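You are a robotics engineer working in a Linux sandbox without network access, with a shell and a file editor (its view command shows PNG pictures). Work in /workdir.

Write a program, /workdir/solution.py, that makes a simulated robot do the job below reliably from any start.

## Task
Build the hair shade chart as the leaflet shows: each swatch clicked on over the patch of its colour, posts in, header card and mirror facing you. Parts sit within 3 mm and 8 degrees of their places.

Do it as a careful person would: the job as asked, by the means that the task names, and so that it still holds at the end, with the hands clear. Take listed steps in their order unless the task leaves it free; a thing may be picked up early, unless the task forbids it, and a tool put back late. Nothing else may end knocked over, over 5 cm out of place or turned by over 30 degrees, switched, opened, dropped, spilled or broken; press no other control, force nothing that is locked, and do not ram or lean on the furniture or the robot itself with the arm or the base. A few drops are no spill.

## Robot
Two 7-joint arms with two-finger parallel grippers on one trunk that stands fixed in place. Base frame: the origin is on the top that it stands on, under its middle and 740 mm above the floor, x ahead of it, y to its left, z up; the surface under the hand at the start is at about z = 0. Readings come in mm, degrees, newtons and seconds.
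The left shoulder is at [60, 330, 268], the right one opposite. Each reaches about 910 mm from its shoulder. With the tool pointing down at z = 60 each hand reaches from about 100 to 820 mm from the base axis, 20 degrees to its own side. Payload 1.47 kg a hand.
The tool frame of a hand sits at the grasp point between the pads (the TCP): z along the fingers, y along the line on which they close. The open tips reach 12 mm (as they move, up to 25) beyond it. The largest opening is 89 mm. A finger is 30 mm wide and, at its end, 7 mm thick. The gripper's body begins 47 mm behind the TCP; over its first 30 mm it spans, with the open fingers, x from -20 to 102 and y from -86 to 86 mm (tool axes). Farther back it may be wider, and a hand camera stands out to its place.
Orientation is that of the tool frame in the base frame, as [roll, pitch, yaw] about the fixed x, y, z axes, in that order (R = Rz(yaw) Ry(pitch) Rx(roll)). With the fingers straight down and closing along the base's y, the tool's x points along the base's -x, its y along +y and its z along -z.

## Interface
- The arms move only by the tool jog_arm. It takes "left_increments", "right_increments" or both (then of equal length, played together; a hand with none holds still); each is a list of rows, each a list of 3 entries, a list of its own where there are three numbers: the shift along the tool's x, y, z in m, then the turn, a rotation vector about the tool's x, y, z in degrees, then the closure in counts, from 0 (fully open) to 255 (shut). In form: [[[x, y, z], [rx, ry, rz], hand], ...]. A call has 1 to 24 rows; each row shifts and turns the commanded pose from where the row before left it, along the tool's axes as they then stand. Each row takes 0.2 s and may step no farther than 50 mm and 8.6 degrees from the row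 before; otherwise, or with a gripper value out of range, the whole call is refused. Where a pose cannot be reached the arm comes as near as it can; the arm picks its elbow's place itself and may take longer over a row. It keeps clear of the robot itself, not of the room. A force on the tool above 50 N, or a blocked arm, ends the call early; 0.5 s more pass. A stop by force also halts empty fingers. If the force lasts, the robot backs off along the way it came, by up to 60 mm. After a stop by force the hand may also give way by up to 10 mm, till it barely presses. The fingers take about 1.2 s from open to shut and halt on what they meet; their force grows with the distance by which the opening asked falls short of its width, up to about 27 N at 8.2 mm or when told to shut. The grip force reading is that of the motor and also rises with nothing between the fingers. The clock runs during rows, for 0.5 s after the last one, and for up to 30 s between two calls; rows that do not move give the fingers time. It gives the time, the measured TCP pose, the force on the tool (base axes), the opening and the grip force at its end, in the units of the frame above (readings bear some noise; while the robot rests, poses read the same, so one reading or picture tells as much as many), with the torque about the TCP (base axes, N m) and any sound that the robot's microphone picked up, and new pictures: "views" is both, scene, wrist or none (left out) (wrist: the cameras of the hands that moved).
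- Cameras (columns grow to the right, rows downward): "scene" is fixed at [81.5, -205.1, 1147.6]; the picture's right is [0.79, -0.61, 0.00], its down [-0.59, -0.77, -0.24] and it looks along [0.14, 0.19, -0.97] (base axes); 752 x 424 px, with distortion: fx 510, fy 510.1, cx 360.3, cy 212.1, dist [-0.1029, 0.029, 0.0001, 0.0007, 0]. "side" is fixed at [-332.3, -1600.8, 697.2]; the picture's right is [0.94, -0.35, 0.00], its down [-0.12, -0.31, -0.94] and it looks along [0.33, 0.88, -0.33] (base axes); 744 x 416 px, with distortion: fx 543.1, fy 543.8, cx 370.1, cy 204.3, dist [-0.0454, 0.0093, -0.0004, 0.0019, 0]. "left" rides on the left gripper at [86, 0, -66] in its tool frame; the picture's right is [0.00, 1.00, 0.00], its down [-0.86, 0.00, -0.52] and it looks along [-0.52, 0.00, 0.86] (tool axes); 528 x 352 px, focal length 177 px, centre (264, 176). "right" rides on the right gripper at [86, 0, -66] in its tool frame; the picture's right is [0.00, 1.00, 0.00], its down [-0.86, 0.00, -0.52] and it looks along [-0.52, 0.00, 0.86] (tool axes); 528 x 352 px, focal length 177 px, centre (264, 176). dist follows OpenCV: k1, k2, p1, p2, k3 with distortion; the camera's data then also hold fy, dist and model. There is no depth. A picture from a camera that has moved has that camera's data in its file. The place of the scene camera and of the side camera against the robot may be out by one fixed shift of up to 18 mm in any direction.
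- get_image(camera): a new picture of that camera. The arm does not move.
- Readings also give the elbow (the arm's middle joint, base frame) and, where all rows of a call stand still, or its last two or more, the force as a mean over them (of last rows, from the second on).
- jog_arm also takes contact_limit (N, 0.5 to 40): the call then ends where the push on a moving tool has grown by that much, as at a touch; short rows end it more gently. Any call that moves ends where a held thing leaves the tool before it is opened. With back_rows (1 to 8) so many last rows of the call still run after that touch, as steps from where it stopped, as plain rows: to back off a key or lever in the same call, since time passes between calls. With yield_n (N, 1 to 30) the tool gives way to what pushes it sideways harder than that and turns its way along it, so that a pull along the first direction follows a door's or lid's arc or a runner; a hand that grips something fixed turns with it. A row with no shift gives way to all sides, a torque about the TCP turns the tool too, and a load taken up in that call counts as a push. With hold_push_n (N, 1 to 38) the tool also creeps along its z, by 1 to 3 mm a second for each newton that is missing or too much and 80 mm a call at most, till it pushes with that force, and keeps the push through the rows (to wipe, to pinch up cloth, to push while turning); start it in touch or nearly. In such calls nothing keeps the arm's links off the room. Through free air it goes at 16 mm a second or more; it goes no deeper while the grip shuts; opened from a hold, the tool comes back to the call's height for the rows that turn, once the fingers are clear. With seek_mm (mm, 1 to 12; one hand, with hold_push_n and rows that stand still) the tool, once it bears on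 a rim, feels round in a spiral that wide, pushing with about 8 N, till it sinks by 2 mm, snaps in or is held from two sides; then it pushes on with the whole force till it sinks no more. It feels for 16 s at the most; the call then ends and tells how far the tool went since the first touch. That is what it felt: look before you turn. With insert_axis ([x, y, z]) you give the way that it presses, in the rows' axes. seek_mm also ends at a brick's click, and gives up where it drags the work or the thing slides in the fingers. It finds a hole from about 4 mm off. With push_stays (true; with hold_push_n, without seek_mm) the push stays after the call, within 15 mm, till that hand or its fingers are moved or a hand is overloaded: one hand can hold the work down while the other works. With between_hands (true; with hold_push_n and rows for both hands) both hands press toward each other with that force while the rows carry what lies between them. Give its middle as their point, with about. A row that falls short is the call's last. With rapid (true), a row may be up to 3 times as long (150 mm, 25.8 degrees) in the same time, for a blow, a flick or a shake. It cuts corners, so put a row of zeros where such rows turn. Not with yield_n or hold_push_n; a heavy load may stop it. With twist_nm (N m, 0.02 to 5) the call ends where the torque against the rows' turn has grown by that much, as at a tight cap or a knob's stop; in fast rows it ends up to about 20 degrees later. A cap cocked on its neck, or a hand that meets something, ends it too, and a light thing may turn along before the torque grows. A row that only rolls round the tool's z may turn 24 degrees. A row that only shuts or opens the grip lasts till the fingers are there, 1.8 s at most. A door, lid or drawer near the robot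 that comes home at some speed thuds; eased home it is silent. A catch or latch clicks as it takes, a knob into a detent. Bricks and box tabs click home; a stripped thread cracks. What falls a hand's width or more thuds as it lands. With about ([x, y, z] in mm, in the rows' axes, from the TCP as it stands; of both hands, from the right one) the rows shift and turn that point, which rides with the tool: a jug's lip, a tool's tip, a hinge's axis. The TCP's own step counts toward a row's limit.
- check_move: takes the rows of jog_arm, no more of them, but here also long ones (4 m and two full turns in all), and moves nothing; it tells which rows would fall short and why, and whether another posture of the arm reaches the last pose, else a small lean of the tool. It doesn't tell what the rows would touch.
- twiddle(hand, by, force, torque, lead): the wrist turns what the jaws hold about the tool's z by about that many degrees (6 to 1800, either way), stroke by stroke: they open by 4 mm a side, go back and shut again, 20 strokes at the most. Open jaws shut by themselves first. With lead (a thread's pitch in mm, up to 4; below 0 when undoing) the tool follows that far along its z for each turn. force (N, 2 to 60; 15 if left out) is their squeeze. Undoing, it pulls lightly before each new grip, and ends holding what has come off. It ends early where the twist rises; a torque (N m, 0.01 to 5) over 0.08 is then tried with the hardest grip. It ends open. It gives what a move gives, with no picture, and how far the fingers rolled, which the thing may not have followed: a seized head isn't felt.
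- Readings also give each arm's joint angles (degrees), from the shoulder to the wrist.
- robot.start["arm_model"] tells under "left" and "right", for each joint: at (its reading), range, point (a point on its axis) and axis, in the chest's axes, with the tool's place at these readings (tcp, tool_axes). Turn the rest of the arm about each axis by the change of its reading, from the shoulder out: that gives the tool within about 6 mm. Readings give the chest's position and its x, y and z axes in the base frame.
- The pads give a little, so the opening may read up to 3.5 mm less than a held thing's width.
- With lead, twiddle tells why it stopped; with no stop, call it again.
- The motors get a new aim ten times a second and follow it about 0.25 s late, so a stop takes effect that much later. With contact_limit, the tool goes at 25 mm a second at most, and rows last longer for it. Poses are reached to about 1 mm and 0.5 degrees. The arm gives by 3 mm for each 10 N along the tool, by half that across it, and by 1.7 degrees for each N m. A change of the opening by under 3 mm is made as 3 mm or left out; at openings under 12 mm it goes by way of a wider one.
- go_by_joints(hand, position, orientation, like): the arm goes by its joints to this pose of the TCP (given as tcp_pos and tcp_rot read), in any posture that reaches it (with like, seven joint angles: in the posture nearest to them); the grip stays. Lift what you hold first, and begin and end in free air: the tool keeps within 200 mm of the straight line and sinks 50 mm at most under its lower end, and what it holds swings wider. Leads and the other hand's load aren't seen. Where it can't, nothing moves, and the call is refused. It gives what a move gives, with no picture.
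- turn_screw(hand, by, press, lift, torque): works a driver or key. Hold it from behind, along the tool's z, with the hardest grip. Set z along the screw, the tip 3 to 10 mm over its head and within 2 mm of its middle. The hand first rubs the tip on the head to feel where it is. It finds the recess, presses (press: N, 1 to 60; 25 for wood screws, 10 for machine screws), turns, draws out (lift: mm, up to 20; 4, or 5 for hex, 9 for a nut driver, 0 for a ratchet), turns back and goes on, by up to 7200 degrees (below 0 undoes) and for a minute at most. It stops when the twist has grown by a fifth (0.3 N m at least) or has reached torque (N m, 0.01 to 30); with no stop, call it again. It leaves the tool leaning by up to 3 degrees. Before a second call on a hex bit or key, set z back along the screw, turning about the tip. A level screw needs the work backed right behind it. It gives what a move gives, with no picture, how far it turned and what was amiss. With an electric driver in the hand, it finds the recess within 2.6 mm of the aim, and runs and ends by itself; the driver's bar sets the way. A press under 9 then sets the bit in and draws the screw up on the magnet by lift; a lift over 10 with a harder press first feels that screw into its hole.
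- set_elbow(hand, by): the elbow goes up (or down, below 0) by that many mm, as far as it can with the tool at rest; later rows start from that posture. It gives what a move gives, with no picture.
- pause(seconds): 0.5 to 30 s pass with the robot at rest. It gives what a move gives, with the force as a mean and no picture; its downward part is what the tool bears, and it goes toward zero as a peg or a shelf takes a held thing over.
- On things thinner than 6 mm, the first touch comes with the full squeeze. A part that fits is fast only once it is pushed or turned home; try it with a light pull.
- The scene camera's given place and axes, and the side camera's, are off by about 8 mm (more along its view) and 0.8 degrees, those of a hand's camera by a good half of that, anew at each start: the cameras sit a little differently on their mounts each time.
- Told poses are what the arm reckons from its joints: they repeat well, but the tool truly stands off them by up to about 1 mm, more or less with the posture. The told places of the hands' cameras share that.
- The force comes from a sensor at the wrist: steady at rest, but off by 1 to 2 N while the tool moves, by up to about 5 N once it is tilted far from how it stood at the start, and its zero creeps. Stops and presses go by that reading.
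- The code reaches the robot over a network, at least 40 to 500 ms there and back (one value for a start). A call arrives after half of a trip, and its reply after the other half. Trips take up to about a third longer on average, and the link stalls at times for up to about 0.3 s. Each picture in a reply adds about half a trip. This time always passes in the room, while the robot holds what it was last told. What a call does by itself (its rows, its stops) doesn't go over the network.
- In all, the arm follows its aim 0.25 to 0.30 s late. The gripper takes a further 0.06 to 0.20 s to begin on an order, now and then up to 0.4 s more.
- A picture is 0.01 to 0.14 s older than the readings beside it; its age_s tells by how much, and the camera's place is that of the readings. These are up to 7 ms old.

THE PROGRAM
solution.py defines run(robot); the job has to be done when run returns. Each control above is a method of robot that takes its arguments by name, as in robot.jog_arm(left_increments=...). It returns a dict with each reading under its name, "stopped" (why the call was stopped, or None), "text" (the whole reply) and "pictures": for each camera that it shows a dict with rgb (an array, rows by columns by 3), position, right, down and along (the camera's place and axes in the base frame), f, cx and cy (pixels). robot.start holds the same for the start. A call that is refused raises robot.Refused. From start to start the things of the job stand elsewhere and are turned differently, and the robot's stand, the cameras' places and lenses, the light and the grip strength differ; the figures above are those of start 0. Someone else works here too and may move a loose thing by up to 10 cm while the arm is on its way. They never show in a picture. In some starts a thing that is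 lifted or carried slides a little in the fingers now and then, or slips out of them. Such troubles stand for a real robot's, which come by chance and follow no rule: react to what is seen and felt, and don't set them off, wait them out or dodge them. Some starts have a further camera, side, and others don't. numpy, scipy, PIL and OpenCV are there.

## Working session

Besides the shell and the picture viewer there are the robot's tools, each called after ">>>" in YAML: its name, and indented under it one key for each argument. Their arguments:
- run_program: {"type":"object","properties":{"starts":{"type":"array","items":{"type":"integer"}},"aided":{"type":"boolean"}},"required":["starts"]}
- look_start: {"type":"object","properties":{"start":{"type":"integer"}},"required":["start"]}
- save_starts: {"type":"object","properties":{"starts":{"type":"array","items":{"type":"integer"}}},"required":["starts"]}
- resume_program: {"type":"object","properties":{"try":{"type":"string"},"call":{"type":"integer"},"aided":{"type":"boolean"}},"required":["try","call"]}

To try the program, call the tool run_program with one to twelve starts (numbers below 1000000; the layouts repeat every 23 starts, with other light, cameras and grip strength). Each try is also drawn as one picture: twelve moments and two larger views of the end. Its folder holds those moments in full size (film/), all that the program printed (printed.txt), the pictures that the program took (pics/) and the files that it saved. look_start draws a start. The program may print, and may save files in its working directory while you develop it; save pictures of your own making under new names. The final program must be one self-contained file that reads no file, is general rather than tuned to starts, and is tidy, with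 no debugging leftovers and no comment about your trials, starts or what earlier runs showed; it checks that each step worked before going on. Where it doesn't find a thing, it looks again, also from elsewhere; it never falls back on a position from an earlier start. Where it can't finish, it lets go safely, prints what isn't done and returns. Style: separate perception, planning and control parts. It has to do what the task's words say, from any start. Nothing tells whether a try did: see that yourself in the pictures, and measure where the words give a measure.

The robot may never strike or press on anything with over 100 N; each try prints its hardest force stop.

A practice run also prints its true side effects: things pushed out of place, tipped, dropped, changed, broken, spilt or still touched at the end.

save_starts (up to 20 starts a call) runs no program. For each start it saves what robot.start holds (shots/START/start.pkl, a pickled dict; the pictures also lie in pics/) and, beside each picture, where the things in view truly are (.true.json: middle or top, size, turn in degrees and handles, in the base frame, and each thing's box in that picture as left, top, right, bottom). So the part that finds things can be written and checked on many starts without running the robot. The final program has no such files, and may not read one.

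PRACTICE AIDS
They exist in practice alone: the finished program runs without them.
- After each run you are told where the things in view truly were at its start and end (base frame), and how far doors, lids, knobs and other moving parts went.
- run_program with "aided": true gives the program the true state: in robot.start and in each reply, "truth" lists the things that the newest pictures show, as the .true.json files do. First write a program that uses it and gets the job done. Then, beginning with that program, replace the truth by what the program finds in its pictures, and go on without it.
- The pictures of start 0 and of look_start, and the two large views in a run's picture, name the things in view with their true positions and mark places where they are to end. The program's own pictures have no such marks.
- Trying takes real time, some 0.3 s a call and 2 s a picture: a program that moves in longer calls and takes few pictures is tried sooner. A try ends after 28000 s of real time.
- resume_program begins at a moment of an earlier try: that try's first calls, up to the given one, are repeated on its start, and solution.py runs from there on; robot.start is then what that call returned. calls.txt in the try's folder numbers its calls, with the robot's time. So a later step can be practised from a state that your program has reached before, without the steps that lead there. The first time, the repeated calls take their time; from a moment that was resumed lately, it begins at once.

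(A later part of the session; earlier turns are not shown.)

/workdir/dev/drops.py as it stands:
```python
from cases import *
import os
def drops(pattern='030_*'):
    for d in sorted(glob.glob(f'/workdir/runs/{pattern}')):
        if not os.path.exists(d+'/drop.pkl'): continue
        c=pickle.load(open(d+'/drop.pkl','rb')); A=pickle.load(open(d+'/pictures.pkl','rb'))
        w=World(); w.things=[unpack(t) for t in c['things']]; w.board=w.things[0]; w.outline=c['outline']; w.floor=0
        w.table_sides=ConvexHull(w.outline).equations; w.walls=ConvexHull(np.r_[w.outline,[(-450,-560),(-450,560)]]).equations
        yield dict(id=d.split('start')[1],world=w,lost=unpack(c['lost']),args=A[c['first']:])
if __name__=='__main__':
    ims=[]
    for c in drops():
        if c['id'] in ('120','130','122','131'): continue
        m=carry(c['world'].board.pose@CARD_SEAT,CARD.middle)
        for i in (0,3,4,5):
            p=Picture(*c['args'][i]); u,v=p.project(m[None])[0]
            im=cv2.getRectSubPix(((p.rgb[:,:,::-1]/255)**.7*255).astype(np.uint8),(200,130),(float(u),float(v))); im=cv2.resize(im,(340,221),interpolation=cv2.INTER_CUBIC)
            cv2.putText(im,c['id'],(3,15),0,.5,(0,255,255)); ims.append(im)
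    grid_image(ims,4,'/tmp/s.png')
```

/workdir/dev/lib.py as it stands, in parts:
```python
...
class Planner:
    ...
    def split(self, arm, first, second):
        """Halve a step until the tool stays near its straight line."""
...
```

```bash
cd /workdir && cat > /tmp/slips.py <<'E'
import re,glob,numpy as np
n=0; starts=set()
for d in sorted(glob.glob('runs/0[123]*')):
    try: L=open(d+'/log.txt').read()
    except: continue
    if 'DEV' in L or 'PLAN header' not in L: continue
    n+=1; part=None; t0=None; k=0; starts.add(d.split('start')[1]); w={}; last={}
    for l in L.split('\n'):
        m=re.match(r'PLAN (\w+ ?\w*)',l)
        if m: part=m[1]; t0=None; k+=1; stage=0
        m=re.match(r'\s+#(\d+) (\d+)s (go|jo) (l|r) \[([^\]]*)\].* w ([\d.]+) (.*)',l)
        if not m or not part: continue
        p=np.array(m[5].split(),float)
        if t0 is None and stage==1: t0=int(m[2]); p0=p; n0=int(m[1])
        if 'contact_limit' in l and stage==0: stage=1
        if 'left the tool' in l and t0:
            print(d[5:],part,'plan',k,m[3],'after',int(m[2])-t0,'s',int(m[1])-n0,'calls; rise',(p-p0)[2].round(),'away',np.linalg.norm((p-p0)[:2]).round(),p)
print(n,len(starts))
E
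python3 /tmp/slips.py
```

```text
022_start16 swatch for plan 1 go after 6 s 3 calls; rise 70.0 away 515.0 [375.1  89.7  98.6]
022_start18 swatch for plan 3 go after 6 s 3 calls; rise 70.0 away 134.0 [371.  -10.3  98.6]
025_start108 swatch for plan 3 go after 5 s 3 calls; rise 74.0 away 253.0 [370.9 -33.  101.9]
025_start108 swatch for plan 4 go after 2 s 2 calls; rise 50.0 away 23.0 [332.6 -28.6  99.9]
025_start108 post  plan 12 jo after 8 s 3 calls; rise 58.0 away 298.0 [437.3 101.4 145.2]
025_start111 swatch for plan 4 go after 4 s 2 calls; rise 70.0 away 197.0 [374.7 -19.7  98.1]
025_start111 post  plan 14 go after 6 s 2 calls; rise 58.0 away 338.0 [ 421.7 -166.3  143. ]
028_start108 swatch for plan 4 go after 3 s 2 calls; rise 113.0 away 59.0 [409.4 280.  141.3]
028_start108 swatch for plan 8 jo after 1 s 1 calls; rise 51.0 away 1.0 [221.  191.8  80.4]
028_start17 swatch for plan 5 jo after 1 s 1 calls; rise 52.0 away 0.0 [ 169.5 -305.9   83. ]
029_start11 swatch for plan 11 go after 6 s 2 calls; rise 69.0 away 115.0 [281.2 108.9  97.4]
029_start112 swatch for plan 1 go after 6 s 3 calls; rise 70.0 away 375.0 [282.1  89.3 102.9]
029_start115 swatch for plan 3 jo after 6 s 4 calls; rise 48.0 away 316.0 [375.4  36.   76.8]
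029_start116 swatch for plan 6 jo after 1 s 1 calls; rise 52.0 away 0.0 [ 147.4 -151.3   80.5]
029_start116 header card plan 13 go after 5 s 2 calls; rise 144.0 away 320.0 [436.8  -9.8 227.8]
029_start117 swatch for plan 9 jo after 1 s 1 calls; rise 28.0 away 0.0 [ 184.  -243.4   61.6]
029_start119 swatch for plan 7 go after 10 s 3 calls; rise 180.0 away 195.0 [292.8 136.5 212.2]
029_start9 swatch for plan 5 go after 4 s 2 calls; rise 70.0 away 77.0 [328.7 -78.5  98.5]
029_start9 swatch for plan 7 jo after 1 s 1 calls; rise 27.0 away 1.0 [196.4 326.1  60.9]
029_start9 swatch for plan 8 jo after 2 s 1 calls; rise 25.0 away 2.0 [201.3 320.3  59.5]
029_start9 swatch for plan 9 jo after 1 s 1 calls; rise 27.0 away 2.0 [198.8 323.   62.5]
029_start9 swatch for plan 10 jo after 1 s 1 calls; rise 27.0 away 0.0 [196.  327.4  61.4]
029_start9 swatch for plan 12 jo after 1 s 1 calls; rise 27.0 away 1.0 [195.8 326.4  60.7]
029_start9 swatch for plan 13 jo after 2 s 1 calls; rise 25.0 away 0.0 [199.4 324.5  59.9]
029_start9 swatch for plan 14 jo after 1 s 1 calls; rise 28.0 away 1.0 [198.2 326.3  61.9]
029_start9 swatch for plan 15 jo after 2 s 1 calls; rise 29.0 away 1.0 [202.4 322.4  59. ]
029_start9 swatch for plan 16 jo after 1 s 1 calls; rise 27.0 away 1.0 [198.3 325.2  61.1]
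029_start9 swatch for plan 17 jo after 1 s 1 calls; rise 29.0 away 0.0 [202.4 321.8  59. ]
032_start120 swatch for plan 4 go after 4 s 2 calls; rise 75.0 away 439.0 [428.8 142.3 103.9]
032_start132 post  plan 10 go after 4 s 2 calls; rise 97.0 away 320.0 [ 446.9 -213.2  183.8]
032_start132 header card plan 15 go after 4 s 2 calls; rise 130.0 away 191.0 [476.9 118.8 214.9]
036_start137 swatch for plan 1 go after 7 s 3 calls; rise 70.0 away 349.0 [321.6 240.1 101. ]
036_start139 post  plan 11 go after 6 s 2 calls; rise 60.0 away 216.0 [ 441.1 -150.1  146.9]
036_start140 swatch for plan 4 go after 3 s 2 calls; rise 198.0 away 444.0 [312.7  53.3 226.5]
036_start140 swatch for plan 7 go after 8 s 3 calls; rise 69.0 away 307.0 [369.3 247.5 101.2]
036_start141 swatch for plan 7 jo after 1 s 1 calls; rise 53.0 away 1.0 [156.3 241.7  85.2]
036_start141 header card plan 14 jo after 1 s 1 calls; rise 72.0 away 0.0 [414.3 309.5 156.8]
036_start143 swatch for plan 7 jo after 5 s 3 calls; rise 14.0 away 93.0 [275.9 399.6  46.6]
68 56
```

```bash
cd /workdir && grep -n -A6 "left the tool" runs/029_start116/log.txt | tail -9 | cut -c1-170;  grep -n -B8 -A3 "left the tool" runs/032_start132/log.txt | tail -13 | cut -c1-170; python3 - <<'E'
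import cv2,glob,numpy as np
ims=[]
for d in ['runs/029_start116','runs/032_start132']:
    im=cv2.imread(d+'/film.png'); ims.append(im[600:1000])
cv2.imwrite('/tmp/a.png',np.vstack(ims))
E
python3 dev/drops.py; ls -d runs/030_* runs/031_*
```

```text
201-SEARCH ['swatch for patch 5']
--
383:  #264 610s go l [436.8  -9.8 227.8] F [-0.3 -0.1 -0.6] T [0.03, -0.04, 0.02] w 0.0   stopped (left hand): the held thing left the tool; the commanded pose  {'heard':
384-TROUBLE the left arm was stopped on its way
385-TROUBLE the header card slipped out
386-TROUBLE the header card slipped out
387-  #265 611s jo l [436.9  -9.4 227.6] F [-0.3 -0.1 -0.5] T [0.03, -0.04, 0.02] w 16.0    
388-  #266 613s jo l [436.7  -9.3 287.5] F [-0.2 -0.1 -0.5] T [0.02, -0.04, 0.01] w 16.0    
389-SEARCH ['header card']
--
542-  #371 picture 103 left [464.6 395.4 216.3]
543-     fit [ 0.  -0.1  0.   0.6  0.   0.1] 0.0
544-  #372 845s jo l [463.9 309.1 146.6] F [0.2 0.3 0.2] T [-0.05, 0.07, 0.0] w 31.6    
545-  #373 848s jo l [464.  309.4  85. ] F [0.1 0.1 0.4] T [-0.01, 0.05, 0.0] w 31.6 {'contact_limit': 5.0}   
546-  #374 picture 104 scene
547-   sameness 0.99
548-  #375 850s jo l [463.8 309.4  84.6] F [0.2 0.2 0.3] T [-0.04, 0.06, 0.0] w 4.7    
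549-  #376 852s jo l [464.4 308.9 190. ] F [0.1 0.4 0. ] T [-0.06, 0.05, 0.0] w 4.7    
550:  #377 854s go l [476.9 118.8 214.9] F [ -3.9 -11.    0.3] T [1.03, -0.27, -0.02] w 0.0  [-13.  -7.  -3.  11.   1.  -4. -17.] stopped (left hand): the held thing left
551-TROUBLE the left arm was stopped on its way
552-TROUBLE the header card slipped out
553-TROUBLE the header card slipped out
runs/030_start120
runs/030_start121
runs/030_start122
runs/030_start123
runs/030_start124
runs/030_start125
runs/030_start126
runs/030_start127
runs/030_start128
runs/030_start129
runs/030_start130
runs/030_start131
runs/031_start0
```

View /tmp/a.png

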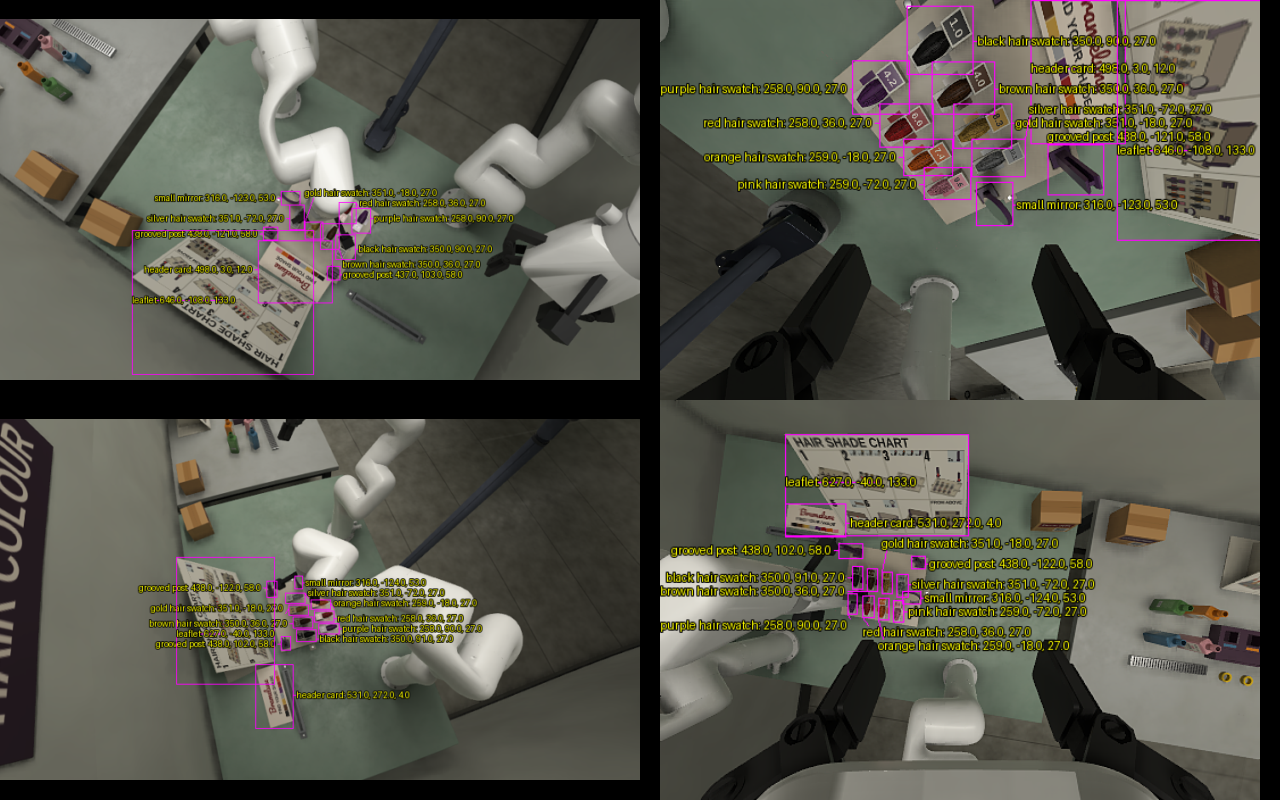

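View /tmp/s.png

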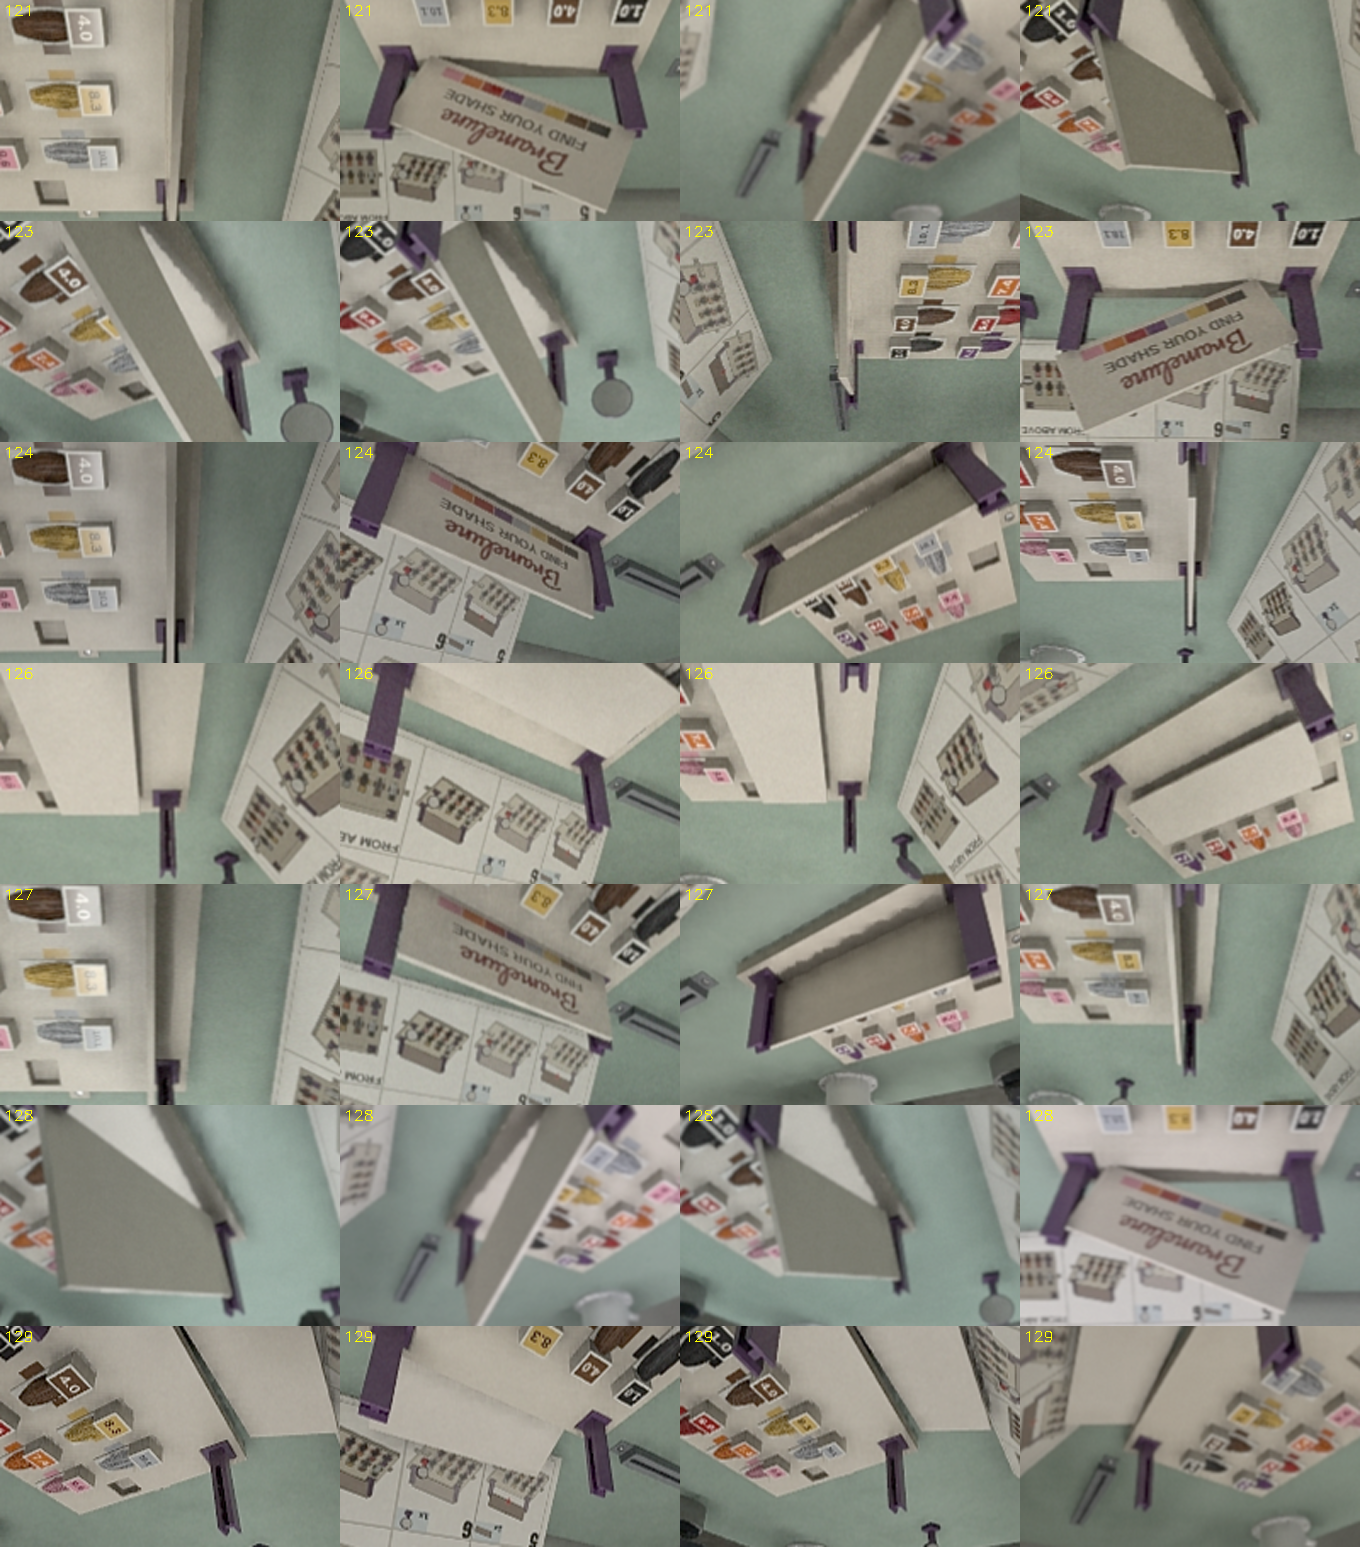

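```bash
cd /workdir && wc -l src/*.py && cat src/a_head.py src/e_planning.py src/f_planner.py
```

```text
   175 src/a_head.py
    99 src/b_shapes.py
   151 src/c_picture.py
   141 src/c_search.py
   100 src/d_world.py
   226 src/d_xfind.py
   122 src/e_planning.py
   191 src/f_planner.py
   303 src/g_grips.py
   151 src/h_control.py
   225 src/i_lookout.py
   325 src/j_job.py
  2209 total
"""Assemble the hair shade chart with a two-armed robot.

The order is the leaflet's: back row of swatches, front row, the two posts, the
header card, the mirror.  The file has five parts: geometry, shapes, perception,
planning and control, with the job itself at the end.

Lengths are in mm and angles in degrees.  A pose is a 4 x 4 matrix.  The frames
of the board and of its parts have x to the right, y to the back and z up, with
the origin on the underside.
"""
from contextlib import contextmanager, suppress
from copy import copy
from dataclasses import dataclass, replace
from functools import partial
from operator import itemgetter

import cv2
import numpy as np
from scipy.optimize import linear_sum_assignment
from scipy.sparse.csgraph import dijkstra
from scipy.spatial import ConvexHull
from scipy.spatial.distance import cdist
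from scipy.spatial.transform import Rotation

# =============================================================================
# Geometry
# =============================================================================


def shift(x=0.0, y=0.0, z=0.0):
    pose = np.eye(4)
    pose[:3, 3] = x, y, z
    return pose


def twist(step):
    """The pose for a shift (first three) and a rotation vector (last three)."""
    pose = shift(*step[:3])
    pose[:3, :3] = cv2.Rodrigues(np.radians(np.array(step[3:], float)))[0]
    return pose


def untwist(pose):
    return np.r_[pose[:3, 3], Rotation.from_matrix(pose[:3, :3]).as_rotvec(degrees=True)]


def turn(x=0.0, y=0.0, z=0.0):
    return twist([0, 0, 0, x, y, z])


def flat(x, y, yaw):
    return twist([x, y, 0, 0, 0, yaw])


def inverse(pose):
    back = np.eye(4)
    back[:3, :3] = pose[:3, :3].T
    back[:3, 3] = -pose[:3, :3].T @ pose[:3, 3]
    return back


def carry(pose, points):
    return np.asarray(points, float) @ pose[:3, :3].T + pose[:3, 3]


def heading(pose):
    return np.degrees(np.arctan2(pose[1, 0], pose[0, 0]))


def apart(first, second):
    """Distance and angle between two poses."""
    step = untwist(inverse(first) @ second)
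    return np.linalg.norm(step[:3]), np.linalg.norm(step[3:])


def alike(first, second, distance, angle):
    return bool(np.less(apart(first, second), (distance, angle)).all())


def unit(vectors):
    return vectors / (np.linalg.norm(vectors, axis=-1, keepdims=True) + 1e-12)


def grid(*axes):
    """All combinations of the axes' values, one in each row."""
    return np.stack(np.meshgrid(*axes, indexing='ij'), -1).reshape(-1, len(axes)).astype(float)


def circle(radius, count):
    angles = np.linspace(0, 2 * np.pi, count, endpoint=False)
    return radius * np.c_[np.cos(angles), np.sin(angles)]


def block(xs, ys, zs):
    """Corners of a box; a single number stands for a size about zero."""
    return grid(*[(-side / 2, side / 2) if np.isscalar(side) else side for side in (xs, ys, zs)])


class Piece:
    """A convex body.

    Its edges show in a picture as 'outline' (against the background only), as
    'creases' (wherever they face the camera), as 'top' (those of the upper
    face), as 'bottom' (those of the lower face, from below) or not at all (None).
    """

    def __init__(self, corners, shows='outline'):
        self.corners, self.shows = np.asarray(corners, float), shows
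        self.low, self.high = self.corners.min(0), self.corners.max(0)
        hull = ConvexHull(self.corners)
        self.planes = hull.equations[np.unique(hull.equations.round(5) + 0.0, axis=0, return_index=True)[1]]
        self.edges = []
        for face, neighbours in enumerate(hull.neighbors):
            for opposite, other in enumerate(neighbours):
                normals = hull.equations[[face, other], :3]
                if face < other and normals[0] @ normals[1] < 0.9999:
                    self.edges.append((self.corners[np.delete(hull.simplices[face], opposite)], normals))

    def entry(self, origin, rays):
        """How far along each ray it enters the piece; infinite for a miss."""
        slope = rays @ self.planes[:, :3].T
        reach = -(self.planes[:, :3] @ origin + self.planes[:, 3]) / np.where(slope == 0, 1e-12, slope)
        enters = np.where(slope < 0, reach, 0).max(-1)
        leaves = np.where(slope >= 0, reach, np.inf).min(-1)
        return np.where(enters < leaves, enters, np.inf)

    def gap(self, points):
        """The distance of points from the piece: exact for a box, else a lower bound."""
        by_faces = (points @ self.planes[:, :3].T + self.planes[:, 3]).max(-1)
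        by_box = np.linalg.norm(points - points.clip(self.low, self.high), axis=-1)
        return np.where(by_faces > 0, np.maximum(by_faces, by_box), by_faces)


class Solid:
    """A rigid shape made of convex pieces, with sample points in its body and along its edges."""

    def __init__(self, *pieces, spacing=2.0):
        self.pieces = pieces
        self.corners = np.concatenate([piece.corners for piece in pieces])
        self.low, self.high = self.corners.min(0), self.corners.max(0)
        self.middle = (self.low + self.high) / 2
        self.radius = np.linalg.norm(self.corners - self.middle, axis=1).max()
        inside = grid(*np.linspace(self.low, self.high, 11)[1:-1].T)
        self.body, samples = inside[self.gap(inside) < 0], []
        for piece in pieces:
            for (start, end), normals in piece.edges if piece.shows else ():
                length = np.linalg.norm(end - start)
                if piece.shows == 'bottom':
                    normals = normals[normals[:, 2] < -0.99].repeat(2, 0)
                if length < 2 or not len(normals) or (piece.shows == 'top' and normals[:, 2].max() < 0.99):
                    continue
                count = max(1, int(length / spacing) - 1)
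                for share in np.arange(1, count + 1) / (count + 1):
                    samples.append(np.r_[start + share * (end - start), (end - start) / length,
                                         normals.ravel(), piece.shows == 'outline'])
        self.samples = np.array(samples).reshape(-1, 13)

    def entry(self, origin, rays):
        return np.min([piece.entry(origin, rays) for piece in self.pieces], 0)

    def gap(self, points):
        return np.min([piece.gap(points) for piece in self.pieces], 0)

    def seen_edges(self, eye):
        """Points and directions of the edges that show from a place in the solid's frame."""
        points, along = self.samples[:, :3], self.samples[:, 3:6]
        first, second, outline = self.samples[:, 6:9], self.samples[:, 9:12], self.samples[:, 12] > 0
        sight = unit(eye - points)
        front = np.stack([(first * sight).sum(1), (second * sight).sum(1)])
        shown = (front.max(0) > 0.05) & (~outline | (front.min(0) < 0))
        points, along, outline = points[shown], along[shown], outline[shown]
        beside = points + np.where(outline, 1.0, 0.2)[:, None] * unit(first + second)[shown]
        depth = self.entry(eye, beside - eye)
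        free = np.where(outline, np.isinf(depth), depth > 0.995)
        return points[free], along[free]


# =============================================================================
# Planning
# =============================================================================

CAMERA_MOUNT = shift(86, 0, -66) @ turn(y=-31.1) @ turn(z=90)  # the hand's camera in the tool frame
DOWN = turn(y=180)  # fingers down, closing along y
GAZE = turn(y=-18) @ DOWN @ turn(z=90)  # a camera that has what lies below it clear of the fingers
OPEN = 88.8
ELBOWS = (0, -35, 35, -70, 70)  # angles of the third joint that are tried
FOLDS = ((-45, 0, 125, 0, 100), (-15, 0, 105, 0, 90), (-40, 0, 90, 0, 100))  # joints 2 to 6 of an arm held high
MAST = np.concatenate([beads(*capsule) for capsule in MAST_CAPSULES])


@dataclass(eq=False)
class Viewpoint:
    arm: 'Arm'
    posture: np.ndarray
    camera: np.ndarray


class Arm:
    """The joints and the body of one arm.  Postures are given as rows of seven angles."""

    def __init__(self, side, start):
        model = start['arm_model'][side]
        chest = shift(*start['chest position'])
        chest[:3, :3] = np.array(start['chest axes']).T
        self.side, self.rest, self.limits = side, np.array(model['at']), np.array(model['range'])
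        self.points, self.axes = carry(chest, model['point']), unit(np.array(model['axis']) @ chest[:3, :3].T)
        self.tcp = shift(*model['tcp'])
        self.tcp[:3, :3] = Rotation.from_matrix(np.array(model['tool_axes']).T).as_matrix()
        self.tcp = chest @ self.tcp
        self.spins = np.zeros((7, 4, 4))
        for spin, point, axis in zip(self.spins, self.points, self.axes):
            spin[:3, :3] = np.cross(np.eye(3), axis)
            spin[:3, 3] = np.cross(point, axis)
        self.foot, self.sense = self.points[0] * [1, 1, 0], np.sign(self.axes[0, 2])
        upright = self.frames(np.zeros((1, 7)))[0]
        spheres, links = [], []
        for link, *capsule in ARM_CAPSULES:
            for *centre, radius in beads(*capsule):
                spheres.append([*carry(inverse(upright[link]), self.foot + np.multiply(centre, [1, self.sense, 1])), radius])
                links.append(link)
        self.spheres, self.links = np.array(spheres), np.array(links)
        self.posture, self.opening, self.load = self.rest, OPEN, None  # kept up to date by the control

    def frames(self, postures):
        """How each link has moved from the posture of the arm's model."""
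        angles = np.radians(postures - self.rest)[..., None, None]
        steps = np.eye(4) + np.sin(angles) * self.spins + (1 - np.cos(angles)) * (self.spins @ self.spins)
        frames = [np.broadcast_to(np.eye(4), steps[:, 0].shape)]
        for joint in range(7):
            frames.append(frames[-1] @ steps[:, joint])
        return np.stack(frames, 1)

    def tool(self, postures):
        return self.frames(postures)[:, -1] @ self.tcp

    def body(self, postures, opening, load=None):
        """Centres, radii and link numbers of the spheres of the arm, the hand and its load (link 8)."""
        hand = hand_spheres(opening)
        load = np.zeros((0, 4)) if load is None else load
        carried = np.r_[hand, load]
        centres = np.r_[self.spheres[:, :3], carry(self.tcp, carried[:, :3])]
        links = np.r_[self.links, np.full(len(hand), 7), np.full(len(load), 8)]
        frames = self.frames(postures)
        moved = [centres[links == link] @ frames[:, min(link, 7), :3, :3].swapaxes(1, 2) + frames[:, min(link, 7), None, :3, 3]
                 for link in range(9)]
        return np.concatenate(moved, 1), np.r_[self.spheres[:, 3], carried[:, 3]], links

    def spheres_now(self, first, last):
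        """The larger spheres (x, y, z, radius) of some links of the arm as it stands."""
        centres, radii, links = self.body(self.posture[None], self.opening, self.load)
        return np.c_[centres[0], radii][(links >= first) & (links <= last) & ((radii > 5) | (links == 8))]

    def seeds(self, poses, elbow):
        """Postures with the elbow up from which to search for these tool poses."""
        wrist = poses[:, :3, 3] - 250 * poses[:, :3, 2] - self.foot
        postures = np.tile([0.0, 0, 0, 110, 0, 70, 0], (len(poses), 1))
        postures[:, 0], postures[:, 2] = self.sense * np.degrees(np.arctan2(wrist[:, 1], wrist[:, 0])) - 0.7 * elbow, elbow
        across = np.einsum('nij,ni->nj', self.tool(postures)[:, :3, :3], poses[:, :3, 0])
        roll = np.sign(self.axes[6] @ self.tcp[:3, 2])
        postures[:, 6] = roll * np.degrees(np.arctan2(across[:, 1], across[:, 0]))
        return postures

    def solve(self, poses, seeds):
        """Postures for tool poses with the third joint as in the seeds, and which of them are good."""
        postures, errors = np.array(seeds, float), np.full(len(poses), np.inf)
        for _ in range(30):
            busy = np.flatnonzero(errors > 0.1)
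            if not len(busy):
                break
            frames = self.frames(postures[busy])
            tool, goal = frames[:, -1] @ self.tcp, poses[busy]
            axes = (frames[:, :7, :3, :3] @ self.axes[:, :, None])[..., 0]
            points = (frames[:, :7, :3, :3] @ self.points[:, :, None])[..., 0] + frames[:, :7, :3, 3]
            effect = np.concatenate([np.cross(axes, tool[:, None, :3, 3] - points), 250 * axes], -1)
            effect[:, 2] = 0
            miss = np.c_[goal[:, :3, 3] - tool[:, :3, 3], 125 * np.cross(tool[:, :3, :3], goal[:, :3, :3], axis=1).sum(2)]
            errors[busy] = np.linalg.norm((goal - tool)[:, :3] * [100, 100, 100, 1], axis=(1, 2))
            step = np.degrees(effect @ np.linalg.solve(effect.swapaxes(1, 2) @ effect + 100 * np.eye(6), miss[..., None]))[..., 0]
            postures[busy] += step * 25 / np.maximum(np.abs(step).max(1, keepdims=True), 25)
        postures[:, 6] = (postures[:, 6] + 180) % 360 - 180
        return postures, (errors < 1) & (self.slack(postures) > 10)

    def slack(self, postures):
        """How many degrees the nearest joint limit is away."""
        return np.minimum(postures - self.limits[:, 0], self.limits[:, 1] - postures).min(-1)

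    def dependable(self, postures):
        """Which postures the robot takes as they are given.  Leaning far back, it may choose an elbow of its own."""
        return (self.slack(postures) > 12) & (postures[:, 1] > -46)

    @contextmanager
    def supposed_at(self, posture):
        actual, self.posture = self.posture, posture
        try:
            yield
        finally:
            self.posture = actual


def way_through(postures):
    return np.concatenate([np.linspace(*ends, 4) for ends in zip(postures, postures[1:])])


class Planner:
    """Finds postures and ways that keep the arms clear of the room and of each other."""

    MARGIN, AMPLE = 12.0, 24.0  # what a hand or its load keeps free in passing: at the least, and where it can

    def __init__(self, world, arms):
        self.world, self.arms, self.chance = world, arms, np.random.default_rng(0)
        self.trunk = np.concatenate([MAST] + [np.add(ARM_BASE, [*arm.foot, 0]) for arm in arms])

    def other(self, arm):
        return self.arms[arm is self.arms[0]]

    def trunk_gap(self, points):
        return (cdist(points, self.trunk[:, :3]) - self.trunk[:, 3]).min(1)

    def clearance(self, arm, postures, opening, load=None, touched=(), alone=False):
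        """The least free distance in each posture.

        The fingers and the load may come near the touched things, if any, and then
        near the table too, and the load near the trunk.  When alone, the other arm
        counts as parked away.
        """
        centres, radii, links = arm.body(postures, opening, load)
        fine = (links == 8) | (radii < 6)
        radii = radii + np.where(links < 7, 10, np.where(fine, 0, 3))
        moving, inner, outer = links >= 3, links <= 2, links >= 5
        gaps = [self.world.gap(centres[:, chosen].reshape(-1, 3), ignore, not ignore).reshape(len(postures), -1) - radii[chosen]
                for chosen, ignore in ((fine, touched), (moving & ~fine, ()))]
        other = self.other(arm)
        fixed = np.r_[self.trunk, other.spheres_now(0, 1), other.spheres_now(2, 0 if alone else 8) + [0, 0, 0, 15]]
        to_fixed = (cdist(centres[:, moving].reshape(-1, 3), fixed[:, :3]) - fixed[:, 3]).min(1)
        gaps.append(to_fixed.reshape(len(postures), -1) - radii[moving] - np.where(links[moving] == 8, -15 * bool(touched), 6))
        to_own = np.linalg.norm(centres[:, outer, None] - centres[:, None, inner], axis=-1) - radii[inner]
        gaps.append(to_own.min(2) - radii[outer] + 8)
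        return np.concatenate(gaps, 1).min(1)

    def free_postures(self, arm, poses):
        """For each pose of the open hand the plainest posture that leaves the other arm room, and which poses have one."""
        found, done = np.zeros((len(poses), 7)), np.zeros(len(poses), bool)
        near = np.linalg.norm(poses[:, :3, 3] - 150 * poses[:, :3, 2] - arm.points[1], axis=1) < 800
        for elbow in ELBOWS:
            left = np.flatnonzero(near & ~done)
            postures, good = arm.solve(poses[left], arm.seeds(poses[left], elbow))
            if good.any():
                centres, radii, _ = arm.body(postures[good], OPEN)
                from_shoulder = (np.linalg.norm(centres - self.other(arm).points[1], axis=-1) - radii).min(1)
                good[good] = (self.clearance(arm, postures[good], OPEN, alone=True) > self.MARGIN) & (from_shoulder > 120)
            found[left[good]], done[left[good]] = postures[good], True
        return found, done

    @staticmethod
    def travel(first, second):
        return np.linalg.norm((first - second) * [1, 1, 0.7, 0.7, 0.4, 0.4, 0.3], axis=-1)

    def passable(self, arm, first, second, margin):
        """Whether the straight way by the joints is clear; near its ends it need only get no tighter."""
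        postures = np.linspace(first, second, int(self.travel(first, second)) + 3)
        clear = self.clearance(arm, postures, arm.opening, arm.load)
        gone = np.r_[0, np.linalg.norm(np.diff(arm.tool(postures)[:, :3, 3], axis=0), axis=1).cumsum()]
        needed = np.minimum(margin, np.minimum(clear[0] + 0.1 * gone, clear[-1] + 0.1 * (gone[-1] - gone)))
        return (clear > needed - 2).all()

    def route(self, arm, goal):
        """Easy steps (arm, posture) that lead an arm to a goal; None if there are none."""
        if self.clearance(arm, goal[None], arm.opening, arm.load)[0] < -6:
            return None
        ends = np.array([arm.posture, goal])
        offsets = [(0, 0, rise) for rise in (50, 110, 200, 300)] + [(x, y, 60) for x, y in circle(60, 6)]
        beside, good = arm.solve(np.array([shift(*offset) @ tool for offset in offsets for tool in arm.tool(ends)]),
                                 np.tile(ends, (len(offsets), 1)))
        folded = [np.r_[turned, shape, ends[:, 6].mean()] for turned in np.linspace(*ends[:, 0], 3) for shape in FOLDS]
        stops = np.r_[beside[good], folded]
        scattered = self.chance.normal(stops[self.chance.integers(len(stops), size=120)], (30, 20, 25, 20, 20, 20, 20))
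        way = (self.shortest_way(arm, ends, stops, self.AMPLE) or self.shortest_way(arm, ends, stops, self.MARGIN)
               or self.shortest_way(arm, ends, np.r_[stops, scattered], self.MARGIN))
        return way and [(arm, posture) for step in zip(way, way[1:]) for posture in self.split(arm, *step)]

    def shortest_way(self, arm, ends, stops, margin):
        """A list of postures from one end to the other by way of some of the stops; None if none is found."""
        stops = np.r_[ends, stops[arm.dependable(stops) & (self.clearance(arm, stops, arm.opening, arm.load) > margin)]]
        costs, tried = self.travel(stops[:, None], stops) + 20, set()
        while len(tried) < 200:
            lengths, before = dijkstra(costs, indices=0, return_predecessors=True)
            if np.isinf(lengths[1]):
                break
            way = [1]
            while way[0]:
                way.insert(0, before[way[0]])
            for step in zip(way, way[1:]):
                if step not in tried:
                    tried.add(step)
                    if not self.passable(arm, *stops[list(step)], margin):
                        costs[step] = costs[step[::-1]] = np.inf
                        break
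            else:
                return list(stops[way])
        return None

    def split(self, arm, first, second):
        """Halve a step until the tool stays near its straight line."""
        path = arm.tool(np.linspace(first, second, 9))[:, :3, 3]
        bulge = np.linalg.norm(path - np.linspace(path[0], path[-1], 9), axis=1).max()
        if bulge < 130 and path[:, 2].min() > path[[0, -1], 2].min() - 30:
            return [second]
        middle = (first + second) / 2
        return self.split(arm, first, middle) + self.split(arm, middle, second)

    def room(self, arm, postures, others):
        """How far the spheres of the other arm, in each of its postures, stay from an arm in all of its own."""
        centres, radii, _ = arm.body(np.asarray(postures), OPEN, arm.load)
        other_centres, other_radii, links = self.other(arm).body(np.asarray(others), OPEN)
        big, other_big = radii > 6, (links >= 2) & (other_radii > 6)
        gaps = cdist(other_centres[:, other_big].reshape(-1, 3), centres[:, big].reshape(-1, 3)) - np.tile(radii[big], len(postures))
        return gaps.min(1).reshape(len(others), -1) - other_radii[other_big]

    def parkings(self, arm):
        """Postures in which an arm can wait, held high."""
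        parkings = np.array([np.r_[turned, shape, 0] for turned in range(-150, 91, 20) for shape in FOLDS])
        return parkings[self.clearance(arm, parkings, OPEN, arm.load, alone=True) > self.MARGIN]

    def best_parkings(self, idle, postures):
        """Parkings that leave the other arm room in some postures and on its way through them, the best one first."""
        arm, parkings = self.other(idle), self.parkings(idle)
        at_work = self.room(arm, postures, parkings).min(1).clip(max=60)
        on_way = self.room(arm, way_through([arm.posture, *postures]), parkings).clip(max=220)
        crowding = 30 * np.log(np.exp(-on_way / 30).mean(1))
        return parkings[np.argsort(0.2 * self.travel(parkings, idle.posture) + crowding - 5 * at_work)]

    def ways_to_park(self, arm, parkings):
        """The parkings that an arm can reach, each with the steps that take it there."""
        for parking in parkings:
            steps = [] if self.travel(parking, arm.posture) < 8 else self.route(arm, parking)
            if steps is not None:
                yield parking if steps else arm.posture, steps

    def moves(self, arm, postures, room):
        """Steps that bring an arm to the first of some postures with room around all of them; None if there are none.

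        If need be the other arm is parked, and before that this one, where it hems the other in.
        """
        idle = self.other(arm)
        now, on_way, at_work = (self.room(arm, way, [idle.posture]).min()
                                for way in ([arm.posture], way_through([arm.posture, postures[0]]), postures))
        steps = at_work >= room and on_way >= min(now - 5, room) and self.route(arm, postures[0])
        if steps:
            return steps
        asides = list(self.best_parkings(arm, [idle.posture])[:2])
        for aside, first in self.ways_to_park(arm, asides + [arm.posture] if now < 90 else [arm.posture] + asides):
            with arm.supposed_at(aside):
                for parking, second in self.ways_to_park(idle, [*self.best_parkings(idle, postures)[:4], idle.posture]):
                    with idle.supposed_at(parking):
                        steps = self.route(arm, postures[0])
                    if steps:
                        return first + second + steps
        return None

    def viewpoints(self, cameras, arms):
        """The postures that bring the camera of one of the arms to some of these poses."""
        options = []
        for arm in arms:
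            postures, good = self.free_postures(arm, cameras @ inverse(CAMERA_MOUNT))
            options += [Viewpoint(arm, posture, camera) for posture, camera in zip(postures[good], cameras[good])]
        return options

    def high_viewpoints(self):
        """Views down on the table from above everything that stands on it."""
        places = grid(np.arange(-100, 800, 150), np.arange(-750, 751, 150))
        return self.viewpoints(np.array([flat(x, y, yaw) @ shift(z=420) @ GAZE for x, y in places[self.world.inside(places) > 60]
                                         for yaw in range(0, 360, 60)]), self.arms)

    def viewpoints_on(self, points, arms, distances, slants):
        """Views from all round that show most of some points, a little above the picture's middle."""
        cameras = [shift(*points.mean(0)) @ turn(z=yaw) @ turn(y=-slant) @ shift(z=distance) @ GAZE
                   for yaw, distance, slant in grid(range(0, 360, 30), distances, slants)]
        return [view for view in self.viewpoints(np.array(cameras), arms) if self.in_sight(view, points).mean() > 0.7]

    def in_sight(self, view, points):
        """Which points a viewpoint will show, clear of the fingers, the robot's body and the large things."""
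        seen = carry(inverse(view.camera), points)
        across, down = seen[:, :2].T / np.maximum(seen[:, 2], 1)
        centres, radii, links = view.arm.body(view.posture[None], OPEN)
        spheres = np.r_[np.c_[centres[0], radii][links < 7], self.other(view.arm).spheres_now(0, 1), MAST]
        eye = view.camera[:3, 3]
        framed = (np.abs(across) < 1.4) & (down > -0.92) & (down < 0.12)
        return framed & ~blocked(eye, unit(points - eye), spheres) & ~self.world.hides(eye, points)
```

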